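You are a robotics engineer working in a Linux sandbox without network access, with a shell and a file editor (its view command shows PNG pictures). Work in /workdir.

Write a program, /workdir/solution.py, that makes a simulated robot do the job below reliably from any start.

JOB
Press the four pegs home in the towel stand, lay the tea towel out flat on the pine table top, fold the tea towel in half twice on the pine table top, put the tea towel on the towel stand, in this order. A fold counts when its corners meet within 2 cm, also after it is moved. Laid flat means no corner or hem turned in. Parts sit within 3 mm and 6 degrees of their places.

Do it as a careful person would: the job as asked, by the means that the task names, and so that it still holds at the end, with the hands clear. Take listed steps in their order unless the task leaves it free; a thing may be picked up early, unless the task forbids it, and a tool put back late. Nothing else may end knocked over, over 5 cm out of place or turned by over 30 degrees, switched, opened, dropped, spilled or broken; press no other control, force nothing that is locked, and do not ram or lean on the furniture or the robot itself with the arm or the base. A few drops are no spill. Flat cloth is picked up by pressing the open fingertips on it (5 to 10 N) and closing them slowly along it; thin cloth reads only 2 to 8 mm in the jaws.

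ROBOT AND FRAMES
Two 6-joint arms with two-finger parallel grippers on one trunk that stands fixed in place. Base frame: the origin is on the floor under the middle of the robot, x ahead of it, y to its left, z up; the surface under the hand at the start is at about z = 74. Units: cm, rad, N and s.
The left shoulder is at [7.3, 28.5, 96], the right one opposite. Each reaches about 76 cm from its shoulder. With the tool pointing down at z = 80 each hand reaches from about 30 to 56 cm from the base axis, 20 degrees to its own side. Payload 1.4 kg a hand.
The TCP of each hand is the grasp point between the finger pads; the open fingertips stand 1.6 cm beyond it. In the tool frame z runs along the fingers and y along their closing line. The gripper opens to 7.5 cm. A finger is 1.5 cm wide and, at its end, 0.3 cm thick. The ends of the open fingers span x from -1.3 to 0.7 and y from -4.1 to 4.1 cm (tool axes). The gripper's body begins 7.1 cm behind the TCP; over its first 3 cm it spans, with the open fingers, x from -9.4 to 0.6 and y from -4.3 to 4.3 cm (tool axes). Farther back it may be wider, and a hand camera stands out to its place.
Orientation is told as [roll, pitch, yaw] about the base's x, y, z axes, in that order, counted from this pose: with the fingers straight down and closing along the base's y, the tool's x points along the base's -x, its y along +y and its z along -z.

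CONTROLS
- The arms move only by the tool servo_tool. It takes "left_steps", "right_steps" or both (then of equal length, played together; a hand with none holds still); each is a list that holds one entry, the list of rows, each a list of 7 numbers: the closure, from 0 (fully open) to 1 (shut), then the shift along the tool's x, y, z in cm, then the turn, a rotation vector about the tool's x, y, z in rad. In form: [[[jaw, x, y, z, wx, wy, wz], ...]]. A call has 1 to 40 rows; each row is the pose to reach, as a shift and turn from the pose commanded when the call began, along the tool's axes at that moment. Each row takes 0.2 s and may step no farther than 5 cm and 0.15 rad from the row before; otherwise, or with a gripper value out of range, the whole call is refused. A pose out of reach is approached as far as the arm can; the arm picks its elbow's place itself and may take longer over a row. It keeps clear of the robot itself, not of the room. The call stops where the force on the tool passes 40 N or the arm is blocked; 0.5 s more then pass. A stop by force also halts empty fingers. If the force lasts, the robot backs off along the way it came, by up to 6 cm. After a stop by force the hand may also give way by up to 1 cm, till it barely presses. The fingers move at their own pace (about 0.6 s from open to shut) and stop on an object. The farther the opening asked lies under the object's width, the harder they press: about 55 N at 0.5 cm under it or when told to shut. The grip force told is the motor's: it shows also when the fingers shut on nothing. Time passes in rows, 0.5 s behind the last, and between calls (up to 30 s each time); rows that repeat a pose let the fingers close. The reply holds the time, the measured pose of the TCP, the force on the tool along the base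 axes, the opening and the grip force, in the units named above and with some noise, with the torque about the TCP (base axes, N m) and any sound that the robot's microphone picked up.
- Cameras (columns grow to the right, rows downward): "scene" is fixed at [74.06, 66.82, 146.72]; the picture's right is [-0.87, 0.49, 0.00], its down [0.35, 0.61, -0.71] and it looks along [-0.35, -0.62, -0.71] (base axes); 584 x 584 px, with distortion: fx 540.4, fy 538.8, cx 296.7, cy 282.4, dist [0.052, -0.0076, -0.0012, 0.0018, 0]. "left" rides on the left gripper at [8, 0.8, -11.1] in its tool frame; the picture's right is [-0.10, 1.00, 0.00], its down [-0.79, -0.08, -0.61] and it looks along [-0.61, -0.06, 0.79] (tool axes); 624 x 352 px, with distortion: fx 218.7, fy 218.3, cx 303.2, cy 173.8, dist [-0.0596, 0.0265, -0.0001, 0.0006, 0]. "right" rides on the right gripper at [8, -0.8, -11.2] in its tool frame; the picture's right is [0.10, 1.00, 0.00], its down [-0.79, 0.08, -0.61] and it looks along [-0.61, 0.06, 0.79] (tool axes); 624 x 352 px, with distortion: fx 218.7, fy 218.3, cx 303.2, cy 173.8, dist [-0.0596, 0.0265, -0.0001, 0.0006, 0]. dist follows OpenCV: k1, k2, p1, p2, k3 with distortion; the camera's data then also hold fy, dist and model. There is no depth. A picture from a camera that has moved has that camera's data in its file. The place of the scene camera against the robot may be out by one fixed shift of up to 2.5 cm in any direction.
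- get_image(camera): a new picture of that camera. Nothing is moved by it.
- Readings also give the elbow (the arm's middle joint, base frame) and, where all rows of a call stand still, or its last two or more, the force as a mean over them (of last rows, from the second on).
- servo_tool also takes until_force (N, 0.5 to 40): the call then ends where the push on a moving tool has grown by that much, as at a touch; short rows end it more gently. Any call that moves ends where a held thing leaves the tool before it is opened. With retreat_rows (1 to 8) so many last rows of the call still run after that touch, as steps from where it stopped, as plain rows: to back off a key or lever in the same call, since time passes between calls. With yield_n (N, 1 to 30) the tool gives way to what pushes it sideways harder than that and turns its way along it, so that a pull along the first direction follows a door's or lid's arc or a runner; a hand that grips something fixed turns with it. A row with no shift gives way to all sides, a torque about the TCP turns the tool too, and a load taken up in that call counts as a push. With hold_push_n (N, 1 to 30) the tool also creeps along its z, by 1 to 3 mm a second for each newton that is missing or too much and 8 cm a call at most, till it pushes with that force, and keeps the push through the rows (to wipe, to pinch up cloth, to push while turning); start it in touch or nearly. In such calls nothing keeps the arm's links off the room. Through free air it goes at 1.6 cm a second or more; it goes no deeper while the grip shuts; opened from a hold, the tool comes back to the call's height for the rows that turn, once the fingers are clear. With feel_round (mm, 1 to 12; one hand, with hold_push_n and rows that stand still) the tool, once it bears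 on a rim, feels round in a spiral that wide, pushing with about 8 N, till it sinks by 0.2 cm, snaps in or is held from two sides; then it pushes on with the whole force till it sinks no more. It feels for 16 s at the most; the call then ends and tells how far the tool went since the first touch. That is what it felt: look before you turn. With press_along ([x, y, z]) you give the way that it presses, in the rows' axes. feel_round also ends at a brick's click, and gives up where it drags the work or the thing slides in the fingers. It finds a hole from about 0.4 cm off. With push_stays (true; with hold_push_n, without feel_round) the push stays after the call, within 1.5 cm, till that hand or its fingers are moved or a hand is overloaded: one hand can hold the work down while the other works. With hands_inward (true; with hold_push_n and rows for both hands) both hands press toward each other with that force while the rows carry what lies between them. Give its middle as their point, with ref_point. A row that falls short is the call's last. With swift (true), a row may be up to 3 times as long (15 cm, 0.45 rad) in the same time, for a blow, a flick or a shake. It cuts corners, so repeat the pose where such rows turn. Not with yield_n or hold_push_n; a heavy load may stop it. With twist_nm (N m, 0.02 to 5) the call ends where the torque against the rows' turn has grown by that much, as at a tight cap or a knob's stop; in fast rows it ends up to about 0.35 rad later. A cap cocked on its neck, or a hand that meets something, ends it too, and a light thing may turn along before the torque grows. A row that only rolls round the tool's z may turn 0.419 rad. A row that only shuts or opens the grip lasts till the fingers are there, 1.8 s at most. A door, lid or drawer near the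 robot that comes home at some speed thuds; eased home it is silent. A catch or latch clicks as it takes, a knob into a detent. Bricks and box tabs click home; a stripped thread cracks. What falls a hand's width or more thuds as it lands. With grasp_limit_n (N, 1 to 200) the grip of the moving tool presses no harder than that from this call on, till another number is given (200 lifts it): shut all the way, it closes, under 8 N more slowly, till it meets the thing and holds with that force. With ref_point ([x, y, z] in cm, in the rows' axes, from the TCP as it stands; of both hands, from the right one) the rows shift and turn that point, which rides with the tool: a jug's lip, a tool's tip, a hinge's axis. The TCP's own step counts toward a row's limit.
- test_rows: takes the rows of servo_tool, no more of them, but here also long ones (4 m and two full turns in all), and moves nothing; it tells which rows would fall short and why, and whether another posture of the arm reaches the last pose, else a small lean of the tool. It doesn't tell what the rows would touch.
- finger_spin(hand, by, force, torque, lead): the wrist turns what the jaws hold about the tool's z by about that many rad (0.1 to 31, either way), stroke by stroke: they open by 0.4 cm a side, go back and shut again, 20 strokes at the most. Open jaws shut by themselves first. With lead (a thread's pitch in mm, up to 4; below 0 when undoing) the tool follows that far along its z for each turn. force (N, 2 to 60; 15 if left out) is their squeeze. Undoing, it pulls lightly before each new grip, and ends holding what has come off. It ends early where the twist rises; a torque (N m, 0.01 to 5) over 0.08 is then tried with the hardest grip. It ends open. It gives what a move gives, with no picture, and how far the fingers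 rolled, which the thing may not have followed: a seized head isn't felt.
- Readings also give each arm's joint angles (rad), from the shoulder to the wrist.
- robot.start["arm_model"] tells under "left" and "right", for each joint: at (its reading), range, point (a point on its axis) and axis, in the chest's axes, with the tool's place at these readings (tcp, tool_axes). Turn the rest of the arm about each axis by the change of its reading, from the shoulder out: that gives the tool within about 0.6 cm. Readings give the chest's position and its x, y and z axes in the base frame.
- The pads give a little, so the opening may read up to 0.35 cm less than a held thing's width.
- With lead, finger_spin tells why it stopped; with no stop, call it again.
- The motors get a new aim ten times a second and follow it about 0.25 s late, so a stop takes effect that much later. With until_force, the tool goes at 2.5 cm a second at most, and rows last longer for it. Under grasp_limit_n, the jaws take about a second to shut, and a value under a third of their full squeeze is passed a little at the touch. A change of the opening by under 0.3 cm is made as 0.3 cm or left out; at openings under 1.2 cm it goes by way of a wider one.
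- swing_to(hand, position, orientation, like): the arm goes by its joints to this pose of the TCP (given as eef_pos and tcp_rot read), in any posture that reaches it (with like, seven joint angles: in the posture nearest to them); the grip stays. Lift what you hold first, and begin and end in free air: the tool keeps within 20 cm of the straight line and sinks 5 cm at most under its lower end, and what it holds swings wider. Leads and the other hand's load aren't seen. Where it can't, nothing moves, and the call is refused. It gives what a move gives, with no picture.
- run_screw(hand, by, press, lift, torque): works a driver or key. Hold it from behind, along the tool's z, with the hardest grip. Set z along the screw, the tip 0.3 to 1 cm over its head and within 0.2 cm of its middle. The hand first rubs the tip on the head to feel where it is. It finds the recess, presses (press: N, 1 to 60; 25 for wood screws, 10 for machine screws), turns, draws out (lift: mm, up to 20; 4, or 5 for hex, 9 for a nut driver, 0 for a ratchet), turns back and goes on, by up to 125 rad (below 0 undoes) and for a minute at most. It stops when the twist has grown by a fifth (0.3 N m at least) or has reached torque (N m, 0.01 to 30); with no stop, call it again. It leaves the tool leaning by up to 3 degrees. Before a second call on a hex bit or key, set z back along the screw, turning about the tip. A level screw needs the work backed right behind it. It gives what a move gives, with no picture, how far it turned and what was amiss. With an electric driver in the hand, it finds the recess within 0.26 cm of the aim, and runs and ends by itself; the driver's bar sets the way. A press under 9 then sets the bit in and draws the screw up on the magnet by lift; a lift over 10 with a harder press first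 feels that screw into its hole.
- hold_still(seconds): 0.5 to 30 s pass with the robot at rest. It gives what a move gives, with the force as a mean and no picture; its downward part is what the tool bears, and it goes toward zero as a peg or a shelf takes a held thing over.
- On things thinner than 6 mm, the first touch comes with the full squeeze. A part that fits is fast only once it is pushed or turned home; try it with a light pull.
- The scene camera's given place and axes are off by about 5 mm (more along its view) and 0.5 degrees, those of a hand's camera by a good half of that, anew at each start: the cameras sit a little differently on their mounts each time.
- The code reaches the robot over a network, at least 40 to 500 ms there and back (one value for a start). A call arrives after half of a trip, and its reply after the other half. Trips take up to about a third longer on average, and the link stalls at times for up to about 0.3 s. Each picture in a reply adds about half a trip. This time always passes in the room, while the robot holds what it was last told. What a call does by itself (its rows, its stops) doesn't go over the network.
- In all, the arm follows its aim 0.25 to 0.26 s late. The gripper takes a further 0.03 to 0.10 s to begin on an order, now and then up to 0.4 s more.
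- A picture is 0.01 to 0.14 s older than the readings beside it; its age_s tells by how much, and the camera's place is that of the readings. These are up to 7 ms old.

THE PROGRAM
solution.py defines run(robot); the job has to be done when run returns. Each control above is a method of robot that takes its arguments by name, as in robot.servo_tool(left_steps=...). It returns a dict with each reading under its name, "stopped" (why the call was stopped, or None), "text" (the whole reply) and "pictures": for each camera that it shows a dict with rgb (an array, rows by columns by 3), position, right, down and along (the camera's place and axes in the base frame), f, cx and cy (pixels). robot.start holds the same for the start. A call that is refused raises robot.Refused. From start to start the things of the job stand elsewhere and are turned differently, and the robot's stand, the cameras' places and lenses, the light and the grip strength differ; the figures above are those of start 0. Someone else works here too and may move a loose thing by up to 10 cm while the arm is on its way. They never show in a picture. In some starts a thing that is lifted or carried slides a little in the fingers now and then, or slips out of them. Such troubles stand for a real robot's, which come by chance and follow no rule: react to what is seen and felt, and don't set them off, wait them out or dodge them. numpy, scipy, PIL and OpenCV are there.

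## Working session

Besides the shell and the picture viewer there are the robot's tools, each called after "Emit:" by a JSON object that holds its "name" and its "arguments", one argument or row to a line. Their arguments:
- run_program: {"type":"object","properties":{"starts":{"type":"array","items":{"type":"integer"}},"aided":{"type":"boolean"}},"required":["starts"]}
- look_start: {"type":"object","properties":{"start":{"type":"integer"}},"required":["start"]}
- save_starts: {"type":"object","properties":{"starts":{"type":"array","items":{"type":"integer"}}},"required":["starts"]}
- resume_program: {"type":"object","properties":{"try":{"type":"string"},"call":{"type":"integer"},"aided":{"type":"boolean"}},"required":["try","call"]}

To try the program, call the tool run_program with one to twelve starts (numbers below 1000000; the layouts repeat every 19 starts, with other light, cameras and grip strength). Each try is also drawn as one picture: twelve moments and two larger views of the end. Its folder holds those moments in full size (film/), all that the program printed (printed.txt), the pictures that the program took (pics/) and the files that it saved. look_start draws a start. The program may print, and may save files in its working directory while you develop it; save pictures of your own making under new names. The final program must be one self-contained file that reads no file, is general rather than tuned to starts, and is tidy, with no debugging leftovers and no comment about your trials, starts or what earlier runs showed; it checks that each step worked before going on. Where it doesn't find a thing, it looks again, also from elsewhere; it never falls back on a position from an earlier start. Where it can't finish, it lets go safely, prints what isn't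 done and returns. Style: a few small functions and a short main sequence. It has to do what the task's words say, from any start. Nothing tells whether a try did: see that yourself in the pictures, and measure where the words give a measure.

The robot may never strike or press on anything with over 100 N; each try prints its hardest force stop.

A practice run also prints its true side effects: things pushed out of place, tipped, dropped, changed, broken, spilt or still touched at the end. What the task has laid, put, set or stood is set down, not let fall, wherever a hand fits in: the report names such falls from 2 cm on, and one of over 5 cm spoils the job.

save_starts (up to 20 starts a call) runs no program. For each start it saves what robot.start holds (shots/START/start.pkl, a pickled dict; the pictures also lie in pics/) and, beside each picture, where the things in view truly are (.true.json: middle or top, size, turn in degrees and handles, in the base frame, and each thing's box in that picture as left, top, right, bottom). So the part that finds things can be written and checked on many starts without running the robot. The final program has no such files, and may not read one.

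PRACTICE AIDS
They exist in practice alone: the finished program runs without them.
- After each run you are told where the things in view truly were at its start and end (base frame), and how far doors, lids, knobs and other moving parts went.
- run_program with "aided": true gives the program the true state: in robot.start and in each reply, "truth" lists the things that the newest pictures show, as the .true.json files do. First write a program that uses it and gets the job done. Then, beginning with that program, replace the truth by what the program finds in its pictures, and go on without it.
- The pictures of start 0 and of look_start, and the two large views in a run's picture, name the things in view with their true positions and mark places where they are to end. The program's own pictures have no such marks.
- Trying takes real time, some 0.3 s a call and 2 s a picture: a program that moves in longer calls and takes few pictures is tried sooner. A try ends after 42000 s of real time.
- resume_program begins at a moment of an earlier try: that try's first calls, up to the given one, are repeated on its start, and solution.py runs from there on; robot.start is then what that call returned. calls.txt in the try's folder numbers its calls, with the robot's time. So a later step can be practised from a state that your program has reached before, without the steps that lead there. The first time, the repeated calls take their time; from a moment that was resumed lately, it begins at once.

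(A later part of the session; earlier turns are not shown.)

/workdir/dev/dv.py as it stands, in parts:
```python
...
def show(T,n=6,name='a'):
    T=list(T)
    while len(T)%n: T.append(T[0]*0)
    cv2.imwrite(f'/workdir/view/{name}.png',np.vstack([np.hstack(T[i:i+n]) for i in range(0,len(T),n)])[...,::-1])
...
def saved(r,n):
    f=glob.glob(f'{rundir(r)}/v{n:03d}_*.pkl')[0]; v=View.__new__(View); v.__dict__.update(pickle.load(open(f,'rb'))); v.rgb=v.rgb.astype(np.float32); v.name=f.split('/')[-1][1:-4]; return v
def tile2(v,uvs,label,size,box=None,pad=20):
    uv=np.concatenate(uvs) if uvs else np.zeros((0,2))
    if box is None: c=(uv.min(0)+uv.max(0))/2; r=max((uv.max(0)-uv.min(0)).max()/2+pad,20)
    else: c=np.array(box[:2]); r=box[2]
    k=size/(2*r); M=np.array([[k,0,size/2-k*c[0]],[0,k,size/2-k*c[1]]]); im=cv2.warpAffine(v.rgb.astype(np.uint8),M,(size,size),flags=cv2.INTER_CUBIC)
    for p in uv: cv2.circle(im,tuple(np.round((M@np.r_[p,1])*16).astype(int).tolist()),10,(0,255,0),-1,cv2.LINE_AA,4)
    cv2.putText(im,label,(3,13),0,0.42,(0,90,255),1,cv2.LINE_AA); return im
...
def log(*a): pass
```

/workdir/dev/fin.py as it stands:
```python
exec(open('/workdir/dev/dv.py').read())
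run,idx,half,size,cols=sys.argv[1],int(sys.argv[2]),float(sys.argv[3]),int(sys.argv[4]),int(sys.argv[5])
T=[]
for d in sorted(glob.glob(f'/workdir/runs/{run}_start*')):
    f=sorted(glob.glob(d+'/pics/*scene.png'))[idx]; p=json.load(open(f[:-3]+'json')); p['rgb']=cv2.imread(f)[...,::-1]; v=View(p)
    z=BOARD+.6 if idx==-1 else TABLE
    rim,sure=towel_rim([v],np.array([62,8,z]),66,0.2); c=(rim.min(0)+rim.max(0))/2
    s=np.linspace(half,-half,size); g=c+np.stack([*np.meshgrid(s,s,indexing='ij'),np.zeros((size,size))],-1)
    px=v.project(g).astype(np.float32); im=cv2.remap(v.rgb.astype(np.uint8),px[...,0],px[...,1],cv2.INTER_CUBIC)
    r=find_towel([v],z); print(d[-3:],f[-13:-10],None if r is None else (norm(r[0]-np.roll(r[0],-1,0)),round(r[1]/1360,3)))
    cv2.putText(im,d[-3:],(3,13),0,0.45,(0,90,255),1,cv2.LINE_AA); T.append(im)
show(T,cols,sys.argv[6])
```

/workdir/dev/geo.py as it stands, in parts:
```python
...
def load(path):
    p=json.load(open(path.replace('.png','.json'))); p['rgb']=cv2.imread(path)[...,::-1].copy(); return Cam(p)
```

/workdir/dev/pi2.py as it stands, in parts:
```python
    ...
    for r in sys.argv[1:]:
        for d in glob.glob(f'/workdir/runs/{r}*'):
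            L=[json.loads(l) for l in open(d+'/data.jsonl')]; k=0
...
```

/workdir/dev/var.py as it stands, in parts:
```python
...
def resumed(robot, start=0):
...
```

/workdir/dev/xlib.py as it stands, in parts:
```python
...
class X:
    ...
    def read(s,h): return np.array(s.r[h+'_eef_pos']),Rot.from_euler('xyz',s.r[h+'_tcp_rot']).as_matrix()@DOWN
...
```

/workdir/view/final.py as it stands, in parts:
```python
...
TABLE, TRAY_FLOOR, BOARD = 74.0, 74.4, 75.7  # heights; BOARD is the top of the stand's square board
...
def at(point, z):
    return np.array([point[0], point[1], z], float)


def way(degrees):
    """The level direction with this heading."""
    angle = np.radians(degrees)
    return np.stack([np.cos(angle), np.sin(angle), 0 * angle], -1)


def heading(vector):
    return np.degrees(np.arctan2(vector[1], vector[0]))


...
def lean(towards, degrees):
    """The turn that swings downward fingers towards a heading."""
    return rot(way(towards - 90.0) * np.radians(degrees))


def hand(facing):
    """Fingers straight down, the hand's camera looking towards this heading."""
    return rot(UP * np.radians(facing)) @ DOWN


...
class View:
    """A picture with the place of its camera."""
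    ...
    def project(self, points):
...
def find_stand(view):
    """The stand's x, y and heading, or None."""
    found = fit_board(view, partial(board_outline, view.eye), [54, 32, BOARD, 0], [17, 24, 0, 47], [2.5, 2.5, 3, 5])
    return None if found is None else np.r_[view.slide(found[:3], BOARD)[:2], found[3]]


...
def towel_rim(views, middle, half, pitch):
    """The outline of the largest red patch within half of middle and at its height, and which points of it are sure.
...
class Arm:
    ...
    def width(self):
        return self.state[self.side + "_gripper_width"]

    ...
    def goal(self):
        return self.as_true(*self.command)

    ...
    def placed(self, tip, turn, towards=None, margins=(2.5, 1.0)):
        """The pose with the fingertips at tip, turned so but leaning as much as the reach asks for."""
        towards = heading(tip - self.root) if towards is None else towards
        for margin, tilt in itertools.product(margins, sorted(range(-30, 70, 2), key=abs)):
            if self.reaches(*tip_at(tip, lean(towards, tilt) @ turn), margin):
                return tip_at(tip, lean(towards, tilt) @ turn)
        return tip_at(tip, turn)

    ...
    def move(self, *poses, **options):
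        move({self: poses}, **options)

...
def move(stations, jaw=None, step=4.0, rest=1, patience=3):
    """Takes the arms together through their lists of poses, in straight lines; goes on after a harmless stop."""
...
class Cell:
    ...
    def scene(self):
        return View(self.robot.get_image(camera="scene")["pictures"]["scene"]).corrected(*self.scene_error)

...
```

View /workdir/view/a.png

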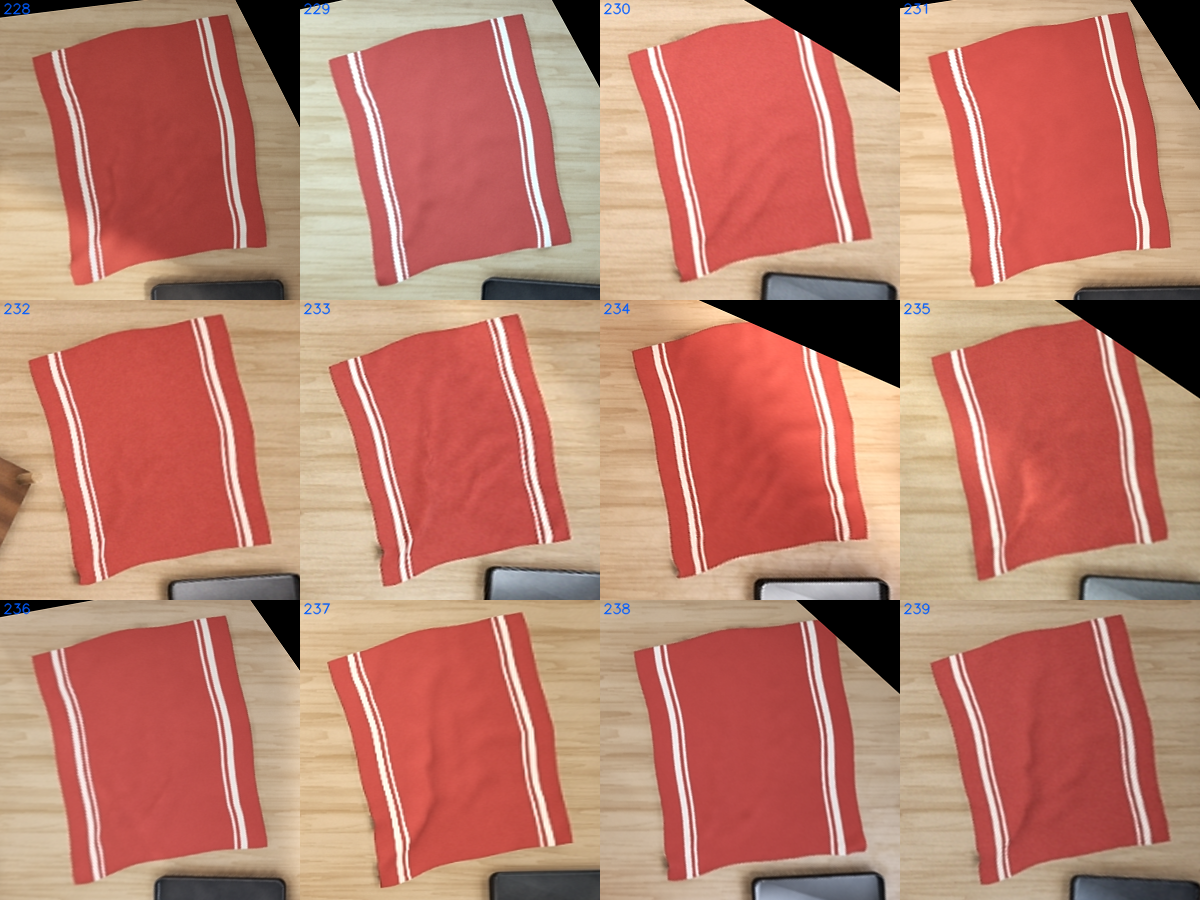

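View /workdir/view/b.png

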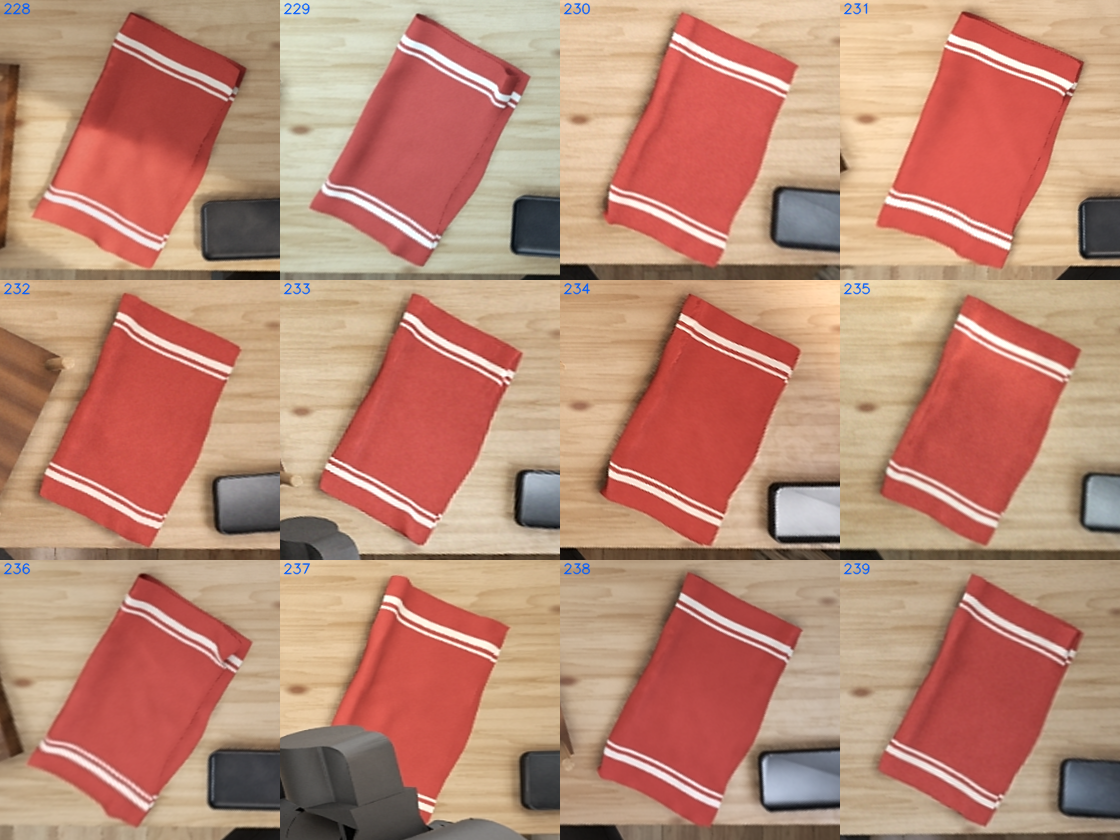

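View /workdir/view/c.png

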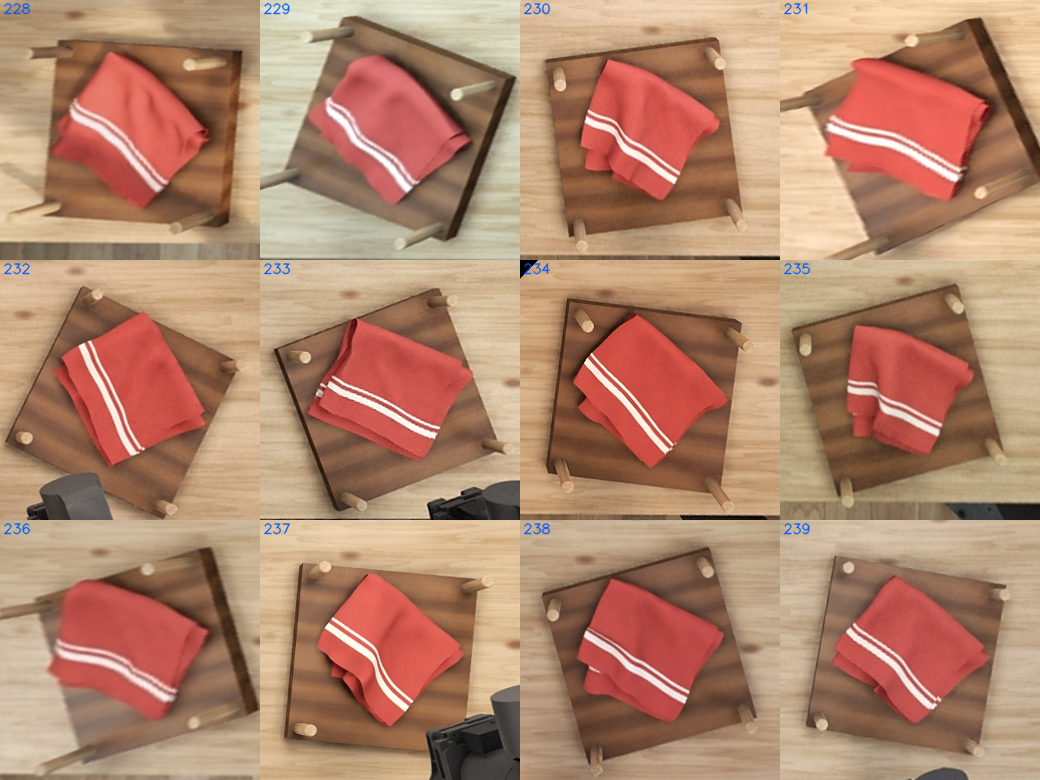

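```bash
cd /workdir; python3 dev/fin.py 127 -4 16 280 4 a
```

```text
228 559 (array([19.94, 16.13, 21.49, 15.67]), 0.261)
229 525 (array([20.18, 16.2 , 20.82, 15.52]), 0.249)
230 551 (array([19.73, 15.65, 20.39, 16.83]), 0.251)
231 529 (array([20.62, 16.49, 21.88, 15.81]), 0.27)
232 550 (array([18.1 , 16.91, 20.25, 16.83]), 0.248)
233 544 (array([19.35, 16.46, 20.88, 14.08]), 0.243)
234 575 (array([19.61, 16.19, 20.11, 16.37]), 0.243)
235 554 (array([19.42, 15.3 , 20.06, 16.49]), 0.239)
236 564 (array([20.38, 15.9 , 20.94, 16.32]), 0.262)
237 547 (array([15.74, 18.28,  6.79, 21.5 ]), 0.121)
238 561 (array([19.75, 16.46, 19.56, 16.53]), 0.251)
239 535 (array([19.37, 16.12, 20.25, 16.2 ]), 0.245)
```

View /workdir/view/a.png

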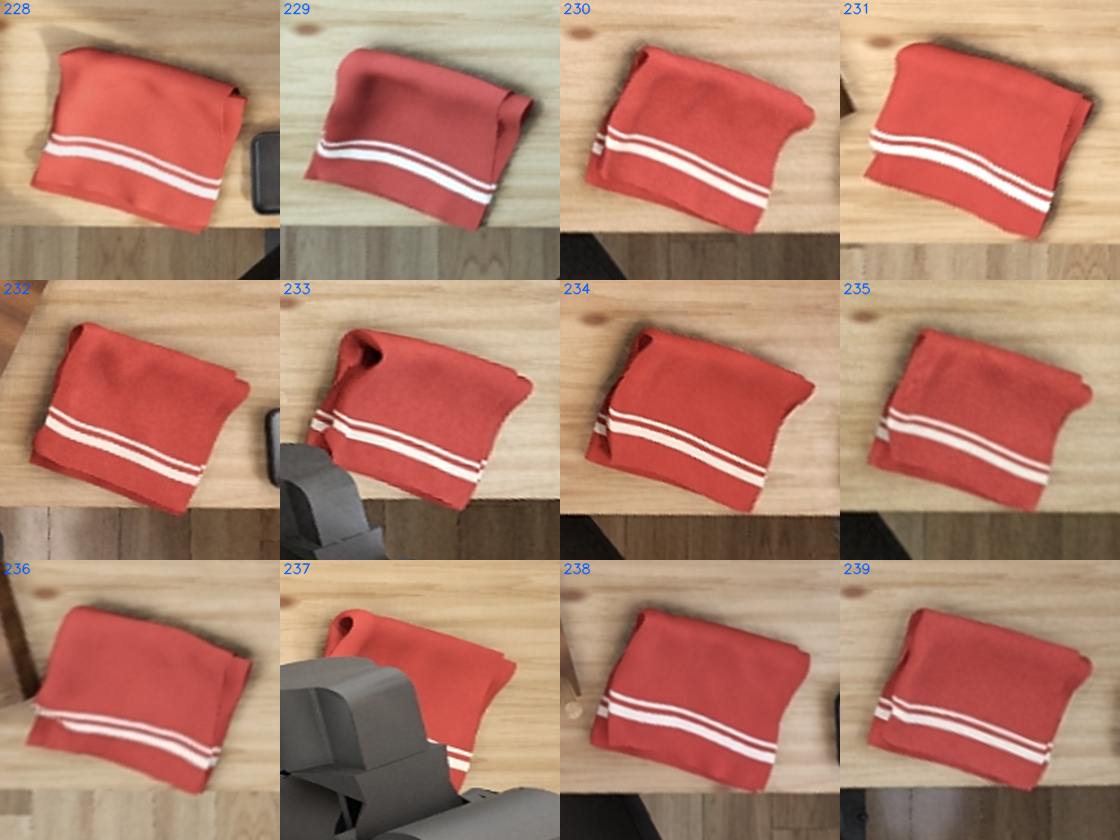

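```bash
cd /workdir; cat > dev/hang.py <<'E'
exec(open('/workdir/dev/dv.py').read())
T=[]
for d in sorted(glob.glob(f'/workdir/runs/{sys.argv[1]}_start*')):
    f=sorted(glob.glob(d+'/pics/*scene.png'))[-2]; p=json.load(open(f[:-3]+'json')); p['rgb']=cv2.imread(f)[...,::-1]; v=View(p)
    c=v.project(np.array([41,-3,93.])); T.append(tile2(v,[],d[-3:],200,(*c,75)))
show(T,6)
E
python3 dev/hang.py 127; cat dev/mk.py; cat dev/clib.py | head -60; cat build.sh; cat dev/debug.py
```

```text
# mk.py RUN_start "experiment file": build a resume experiment with that try's calibration
import sys,re,subprocess
log=open(f'/workdir/runs/{sys.argv[1]}/log.txt').read(); m=re.findall(r'calibration (\[.*?\]) (\[\[.*?\]\]) (\[.*?\])',log)[-1]
lib=open('/workdir/dev/clib.py').read(); lib=lib[lib.index('def resumed'):lib.index('    return cell')+16]
body=open(sys.argv[2]).read() if sys.argv[2].endswith('.py') else 'def experiment(robot):\n    cell = resumed(robot)\n    '+sys.argv[2]+'\n'
open('/workdir/dev/var.py','w').write(f'\n\nCAL = {{0: ({", ".join(m)})}}\n'+lib.replace('start=None','start=0')+'\n'+'\n'.join(sys.argv[3:])+'\n'+body)
subprocess.run(['/workdir/build.sh','dev/spy.py','dev/var.py'])


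# ---- cloth experiments
CAL = {0: ([47.95, 27.23, -3.31], [[0.04, -0.32, 0.12], [-1.0, -2.45, 2.97], [0.42, -0.54, -2.44]], [0.77, 0.48, -0.97]),
       10: ([51.86, 29.41, 15.08], [[0.03, 0.24, -0.2], [0.26, 3.63, 0.51], [1.71, 1.23, -2.2]], [-0.34, 0.19, -0.4]),
       11: ([51.69, 37.25, -10.38], [[0.09, -0.06, -0.09], [-1.71, -2.7, -1.34], [-0.53, 5.72, -1.86]], [1.24, -1.28, -0.17]),
       12: ([51.42, 35.05, 18.93], [[-0.22, -0.02, 0.34], [0.33, -3.1, 0.7], [0.34, 2.33, -1.18]], [-0.01, -0.02, -0.34]),
       2: ([50.01, 41.83, 8.02], [[0.16, -0.0, -0.01], [-2.04, -1.5, 0.56], [2.08, -1.09, -5.65]], [0.74, -0.22, -0.2]),
       8: ([50.16, 30.68, 17.93], [[0.08, 0.16, 0.46], [-1.02, 2.84, 1.76], [1.26, -1.53, -2.0]], [-0.6, 0.74, -0.46]),
       9: ([50.64, 35.45, -5.15], [[-0.12, 0.17, -0.27], [0.53, 2.58, -1.02], [0.99, 2.95, -0.11]], [-0.13, -0.29, -0.1])}
def resumed(robot, start=None):
    robot.start = dict(robot.start, **{'chest position': [0, 0, 96.0], 'arm_model': {h: {'point': [[6.0, y, -4.09]]} for h, y in (('left', 30.), ('right', -30.))}})
    cell = Cell(robot); pic = robot.get_image(camera='scene')['pictures']['scene']; eye = np.array(pic['position'])
    if start is None:
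        c = truth('towel stand')[0]['centre']; start = min(CAL, key=lambda s: norm(np.array(CAL[s][0][:2]) - c[:2]))
    stand, tw, shift = CAL[start]; tw = np.radians(tw)
    cell.stand, cell.scene_error = np.array(stand), (motion(eye, tw[0]), np.array(shift)); cell.left.twist, cell.right.twist = tw[1:]
    for arm in (cell.left, cell.right):
        arm.jaw = float(arm.width() < 0.8) or 1 - arm.width() / 7.5
        arm.command = arm.reading()
    return cell
def corners():
    return np.array(truth('tea towel')[0]['own_corners'])
def report(cell, name, *hands):
    cell.scene(); T = truth('tea towel'); n = DBG['n']
    for arm in hands: arm.look()
    if not T: T = truth('tea towel')
    tips = [(a.pose()[0] + FINGER * a.pose()[1][:, 2]).round(1).tolist() + [a.width()] for a in (cell.left, cell.right)]
    log(name, f'v{n}', *([np.array(T[0]['own_corners']), 'open', T[0]['lies_open'], 'top', T[0]['top_z'], {k: v for k, v in T[0].items() if k not in ('name', 'centre', 'corners', 'top_z', 'own_corners', 'lies_open', 'box')} or ''] if T else []), 'tips', tips)
def cpose(arm, tip, along, side, forward=0):
    facing = along - 90
    turn = lean(along, forward) @ lean(facing, side) @ hand(facing)
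    return tip - FINGER * turn[:, 2], turn
def creach(arm, tip, along, side=15, forward=0, margin=1.0):
    for f in range(int(forward), 95, 2):
        p = cpose(arm, tip, along, side, f)
        if arm.reaches(*p, margin): return p
    log('no reach', arm.side, tip); return cpose(arm, tip, along, side, forward)
def ppose(arm, tip, facing, least=5, bias=0):
    for t in range(least, 48, 2):
        turn = lean(facing + 90, bias) @ lean(facing, t) @ hand(facing); p = tip - FINGER * turn[:, 2], turn
        if arm.reaches(p[0] + 3 * UP, turn, 1.0): return p
    log('no pinch reach', arm.side, tip, facing); return p
def pinch(poses, jaw=0.55, force=7, looks=False, lift=3):
    move({a: [(p + 3 * UP, R)] for a, (p, R) in poses.items()}, jaw)
    move({a: [(p + 0.5 * UP, R), a.pressing(p - 0.3 * UP, R, force)] for a, (p, R) in poses.items()}, step=1.5)
    for a in poses:
        if looks: a.look()
    log('pressed', *[(a.pose()[0] - poses[a][0]).round(1) for a in poses], 'roll', *[np.degrees(a.pose()[1][2, 1]).round(1) for a in poses])
    steps = {a.side + '_steps': [[[j, 0, 0, 0, 0, 0, 0] for j in ((2 * jaw + 1) / 3, (jaw + 2) / 3, 1, 1)]] for a in poses}
    r = next(iter(poses)).robot.servo_tool(**steps)
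    for a in poses: a.state, a.jaw = r, 1.0
    w = [a.width() for a in poses]
    for _ in range(3):
        try: move({a: [(p + lift * UP, R)] for a, (p, R) in poses.items()}, step=2); break
        except Trouble: pass
    log('pinched', w, [a.width() for a in poses])
#!/bin/bash
cd /workdir; cat src/p*.py dev/debug.py "$@" > solution.py; python3 -m py_compile solution.py; date


# ---- dev wrapper
import pickle, time, traceback
np.set_printoptions(precision=2, suppress=True, linewidth=200)
DBG = dict(n=0, clock=0, truth=None, fits=[], views=[], calls=0)
LOG = open('log.txt', 'w')
def truth(name):
    return [t for t in DBG['truth'] or [] if t['name'] == name and 'centre' in t]
def log(*a):
    print(f"{DBG['clock']:6.1f} c{DBG['calls']} p{DBG['n']}", *[round(float(x), 2) if isinstance(x, (float, np.floating)) else (x.round(2).tolist() if isinstance(x, np.ndarray) else x) for x in a], file=LOG, flush=True)
def note(view, outline, merit, x):
    DBG['fits'].append((DBG['n'], view.project(outline), float(merit), np.array(x)))
_fit = fit
def fit(view, outline, *a, **k):
    r = _fit(view, outline, *a, **k); note(view, outline(r[0][None])[0], r[1], r[0]); return r
class Spy:
    def __init__(s, robot): s.r = robot; s.start = robot.start; s.Refused = robot.Refused; DBG['truth'] = robot.start.get('truth')
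    def __getattr__(s, name):
        def f(**kw):
            r = getattr(s.r, name)(**kw); DBG['clock'] = r.get('clock', DBG['clock']); DBG['calls'] += 1
            if name == 'get_image': DBG['truth'] = r.get('truth')
            w = [r.get(h + '_gripper_width') for h in ('left', 'right')]; o = DBG.get('w', w); DBG['w'] = [b if a is None else a for a, b in zip(w, o)]
            if any(a is not None and b is not None and 0.05 < b < 0.9 and a < 0.9 and abs(a - b) > 0.025 for a, b in zip(w, o)): log('  width', o, w, r.get('left_finger_force'), r.get('right_finger_force'))
            if r.get('heard') or r.get('stopped'): log('  !!', name, r.get('heard'), r.get('stopped'))
            for k in r:
                if 'out of reach' in k: log('  !!', k, r[k])
            return r
        return f
def _spy_view(f):
    def g(self, *a, **k):
        v = f(self, *a, **k); DBG['n'] += 1
        d = dict(v.__dict__); d['rgb'] = v.rgb.astype(np.uint8); d['truth'] = DBG['truth']; d['clock'] = DBG['clock']
        if isinstance(self, Arm): d['pose'] = self.pose(); d['width'] = self.width(); d['q'] = self.state[self.side + '_joint angles']; d['read'] = self.reading()
        pickle.dump(d, open(f"v{DBG['n']:03d}_{getattr(self, 'side', 'scene')}.pkl", 'wb'))
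        return v
    return g
Arm.look = _spy_view(Arm.look); Cell.scene = _spy_view(Cell.scene)
_run = run
def run(robot):
    t = time.time()
    try:
        (experiment if 'experiment' in globals() else _run)(Spy(robot))
    except Exception:
        log(traceback.format_exc()); print(traceback.format_exc().splitlines()[-1][:150])
    pickle.dump(DBG['fits'], open('fits.pk', 'wb')); print('real s', int(time.time() - t))
def pegs_near(arm):
    P = truth('pine peg')
    if not P: return ''
    p, R = arm.pose(); t = min(P, key=lambda t: norm(t['centre'] - p)); c = np.array(t['centre']); S = truth('towel stand'); d = ''
    if S:
        H = square([*S[0]['centre'][:2], S[0]['yaw']], HOLE_HALF, BOARD); d = H[norm(H - c).argmin()] - c; d = d[:2].round(2).tolist() if norm(d[:2]) < 3 else ''
    return f"[true {t['centre']} tilt {t['tilt']} inhand {(R.T @ (c - p)).round(1).tolist()} tohole {d}]"
```

View /workdir/view/a.png

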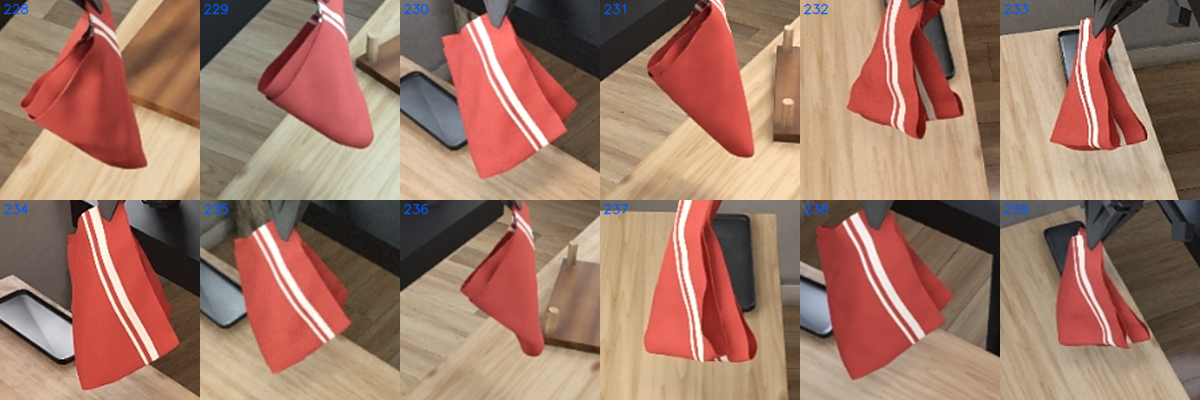

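```bash
cd /workdir; cat > dev/fin2.py <<'E'
exec(open('/workdir/dev/dv.py').read())
T=[]
for r in sys.argv[1:]:
    d='/workdir/runs/'+r
    f=sorted(glob.glob(d+'/pics/*scene.png'))[-1]; p=json.load(open(f[:-3]+'json')); p['rgb']=cv2.imread(f)[...,::-1]; v=View(p)
    z=BOARD+.6; size=330; half=14
    rim,sure=towel_rim([v],np.array([52,32,z]),26,0.2); c=(rim.min(0)+rim.max(0))/2
    s=np.linspace(half,-half,size); g=c+np.stack([*np.meshgrid(s,s,indexing='ij'),np.zeros((size,size))],-1)
    px=v.project(g).astype(np.float32); im=cv2.remap(v.rgb,px[...,0],px[...,1],cv2.INTER_CUBIC)
    im=np.clip(im+1.5*(im-cv2.GaussianBlur(im,(0,0),12)),0,255).astype(np.uint8)
    cv2.line(im,(8,size-8),(8+int(2*size/2/half),size-8),(0,90,255),2)
    cv2.putText(im,d[-3:],(3,13),0,0.45,(0,90,255),1,cv2.LINE_AA); T.append(im)
show(T,3)
E
python3 dev/fin2.py 127_start230 127_start235 127_start237 127_start238 127_start239 127_start232
```

```text
(no output)
```

View /workdir/view/a.png

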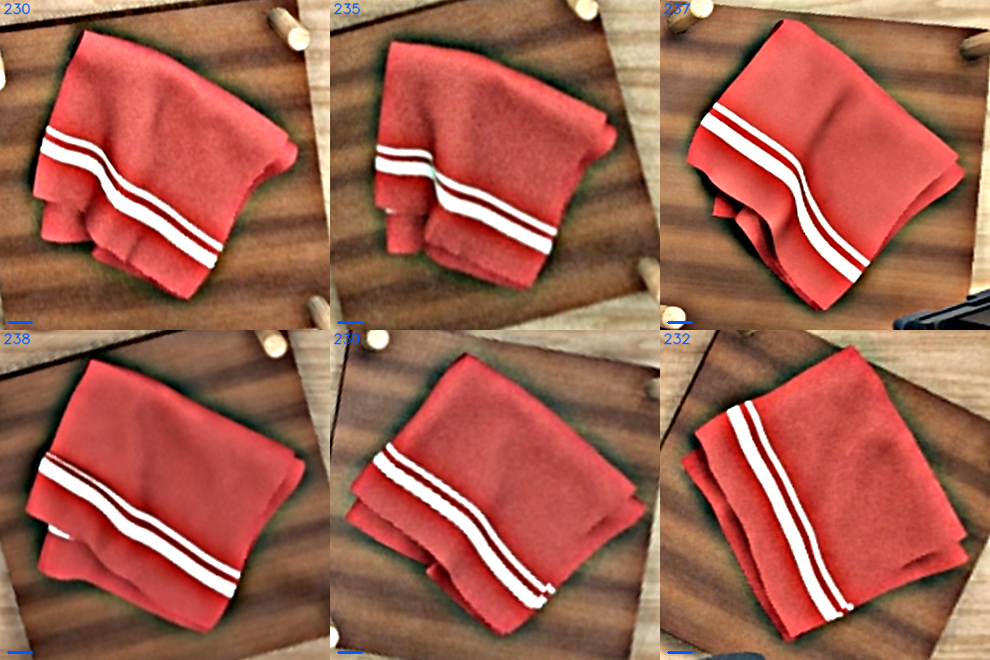

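```bash
cd /workdir; sed -i 's/size=330; half=14/size=int(os.environ.get("S",330)); half=14/; s/^T=\[\]/import os; T=[]/; s/show(T,3)/show(T,int(os.environ.get("C",3)))/' dev/fin2.py; S=220 C=5 python3 dev/fin2.py 126_start216 126_start217 126_start218 126_start219 126_start221 126_start222 126_start223 126_start224 126_start226 126_start227; for s in 216 217 218 219 221 222 223 224 226 227; do echo $s $(grep "stand again" runs/126_start$s/log.txt | cut -c1-90); done; grep -n "def \|^[A-Za-z_]* = " dev/spy.py | head -40
```

```text
216 811.2 c612 p155 stand again [48.68, 41.39, 16.13] [48.69, 41.38, 16.1]
217 1059.2 c656 p161 stand again [49.74, 30.44, 17.17] [49.72, 30.5, 17.19]
218 892.6 c629 p160 stand again [49.71, 35.51, -5.44] [49.68, 35.47, -5.37]
219 917.8 c633 p157 stand again [51.47, 29.32, 14.72] [51.47, 29.33, 14.79]
221 744.7 c586 p147 stand again [51.95, 34.81, 18.72] [51.95, 34.82, 18.76]
222 1189.8 c783 p201 stand again [51.68, 26.86, -20.85] [51.66, 26.88, -20.89]
223 866.2 c690 p173 stand again [52.48, 27.65, -16.19] [52.48, 27.66, -16.19]
224 856.6 c654 p168 stand again [51.81, 41.24, -14.21] [51.81, 41.24, -14.11]
226 817.2 c609 p156 stand again [49.18, 34.15, 16.03] [49.17, 34.15, 16.12]
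227 870.1 c589 p146 stand again [50.95, 35.7, 22.16] [50.94, 35.7, 21.94]
5:OUT = open('data.jsonl', 'w')
6:def rec(kind, **k):
8:def towel():
10:def rel(c, o, t): return (np.array(c) - o) @ np.array([way(t), way(t + 90), UP]).T
11:def spread(c): return norm(c[:, None] - c).max()
12:def peek():
16:def wrap(name, after):
18:    def g(*a, **k):
24:_init = Cell.__init__
25:def _keep(self, robot): _init(self, robot); DBG['cell'] = self
27:def _corner(r, view, guess, inward, spread=4):
31:def _held(kind, arms):
36:_scoop = scoop
37:def scoop(arm, lip, overhang, inward, side):
44:_pat = iron_corner
45:def iron_corner(arm, corner, inward, facing):
50:def _laid(r, cell, tips, course, *a):
55:def _flat(r, corners, area, slack):
59:def _end(r, cell, *a):
62:_close = close_slowly
63:def close_slowly(arm, pose):
67:_let = let_go
68:def let_go(*arms):
73:_draw = draw
74:def draw(vectors, *a):
77:_settle = settle
78:def settle(tips, *a, **k): DBG['tips'] = tips; _settle(tips, *a, **k)
79:def _ironed(r, *a):
```

View /workdir/view/a.png

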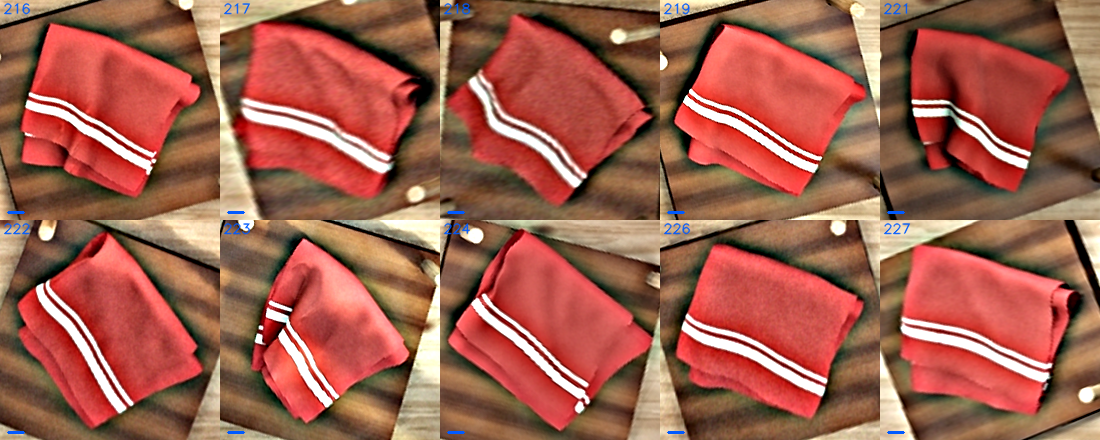

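```bash
cd /workdir; cat > dev/x_lay.py <<'E'
def lay_variant(arm, middle, course, places):
    arm.move(*(arm.placed(at(middle, BOARD + h) + a * way(course) + s * way(course + 90), lean(course + y, f) @ hand(course + y - 90)) for a, h, f, s, y in places), step=2)
def mk(path, side=0, yaw=0):
    return [(a, h, f, side * np.interp(h, [3, 9, 17, 21, 27], [0, 0.35, 1, 1, 0]), yaw * np.interp(h, [3, 14], [0, 1])) for a, h, f in path]
BASE = [(15, 27, 30), (14, 24, 30), (9, 21, 25), (3, 15, 20), (-3, 8, 25), (-6.5, 3.5, 35), (-8, 1.2, 40)]
SLACK = [(15, 27, 30), (14, 23, 30), (12, 18, 25), (8, 12.5, 20), (1, 7, 25), (-5.5, 3.2, 35), (-8, 1.2, 40)]
TAUT = [(15, 27, 30), (14, 24, 30), (6, 21.5, 25), (-1, 17, 20), (-5.5, 11, 25), (-7.5, 5, 35), (-8, 1.2, 40)]
UPRIGHT = [(15, 27, 10), (14, 24, 5), (9, 21, -10), (3, 15, -15), (-3, 8, 0), (-6.5, 3.5, 25), (-8, 1.2, 40)]
VARIANTS = dict(base=mk(BASE), yaw30=mk(BASE, 0, -30), side5=mk(BASE, 5), slack=mk(SLACK), upright=mk(UPRIGHT), taut=mk(TAUT), both=mk(BASE, 4, -25), base2=mk(BASE))
def experiment(robot):
    cell = resumed(robot); arm = cell.left; stand = find_stand(cell.scene())
    course = np.clip(stand[2], *heading(at(stand, 0) - 8 * way(0) - arm.root) + np.array([-8, 45]))
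    middle = at(stand, BOARD) - 1.3 * way(course + 90)
    for name, places in VARIANTS.items():
        a, h, f, s, y = places[0]
        lay_variant(arm, middle, course, [(14, 33, f, 0, y)]); lay_variant(arm, middle, course, places[:1]); arm.move(arm.goal(), rest=4)
        lay_variant(arm, middle, course, places[1:])
        cell.scene(); log('VAR', name, DBG['n'], middle, course, arm.width())
        lay_variant(arm, middle, course, [(-3, 10, 25, 0, 0), (5, 20, 20, 0, 0), (12, 30, 20, 0, 0)])
E
cat > dev/lv.py <<'E'
exec(open('/workdir/dev/dv.py').read())
import re,os
T=[]; size=int(os.environ.get('S',150)); half=15; cols=0
for r in sys.argv[1:]:
  for d in sorted(glob.glob(f'/workdir/runs/{r}*')):
    L=re.findall(r'VAR (\S+) (\d+) (\[.*?\]) (\S+)',open(d+'/log.txt').read()); cols=max(cols,len(L)); row=[]
    for name,n,m,c in L:
        v=saved(d.split('/')[-1],int(n)); c=float(c); m=np.array(eval(m))+[0,0,.6]+1.5*way(c+90)+1*way(c)
        s=np.linspace(half,-half,size); g=m+s[:,None,None]*way(c)+s[None,:,None]*way(c+90)
        px=v.project(g).astype(np.float32); im=cv2.remap(v.rgb,px[...,0],px[...,1],cv2.INTER_CUBIC)
        im=np.clip(im+1.5*(im-cv2.GaussianBlur(im,(0,0),size/25)),0,255).astype(np.uint8)
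        cv2.line(im,(8,size-8),(8+int(size/half),size-8),(0,90,255),2)
        cv2.putText(im,d[-3:]+' '+name,(3,12),0,0.4,(0,255,255),1,cv2.LINE_AA); row.append(im)
    T.append(row)
show([im for row in T for im in row+[row[0]*0]*(cols-len(row))],int(os.environ.get('C',cols)))
E
cp view/final.py view/final_127.py; python3 dev/mk.py 126_start216 dev/x_lay.py
```

```text
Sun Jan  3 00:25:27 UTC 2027
```

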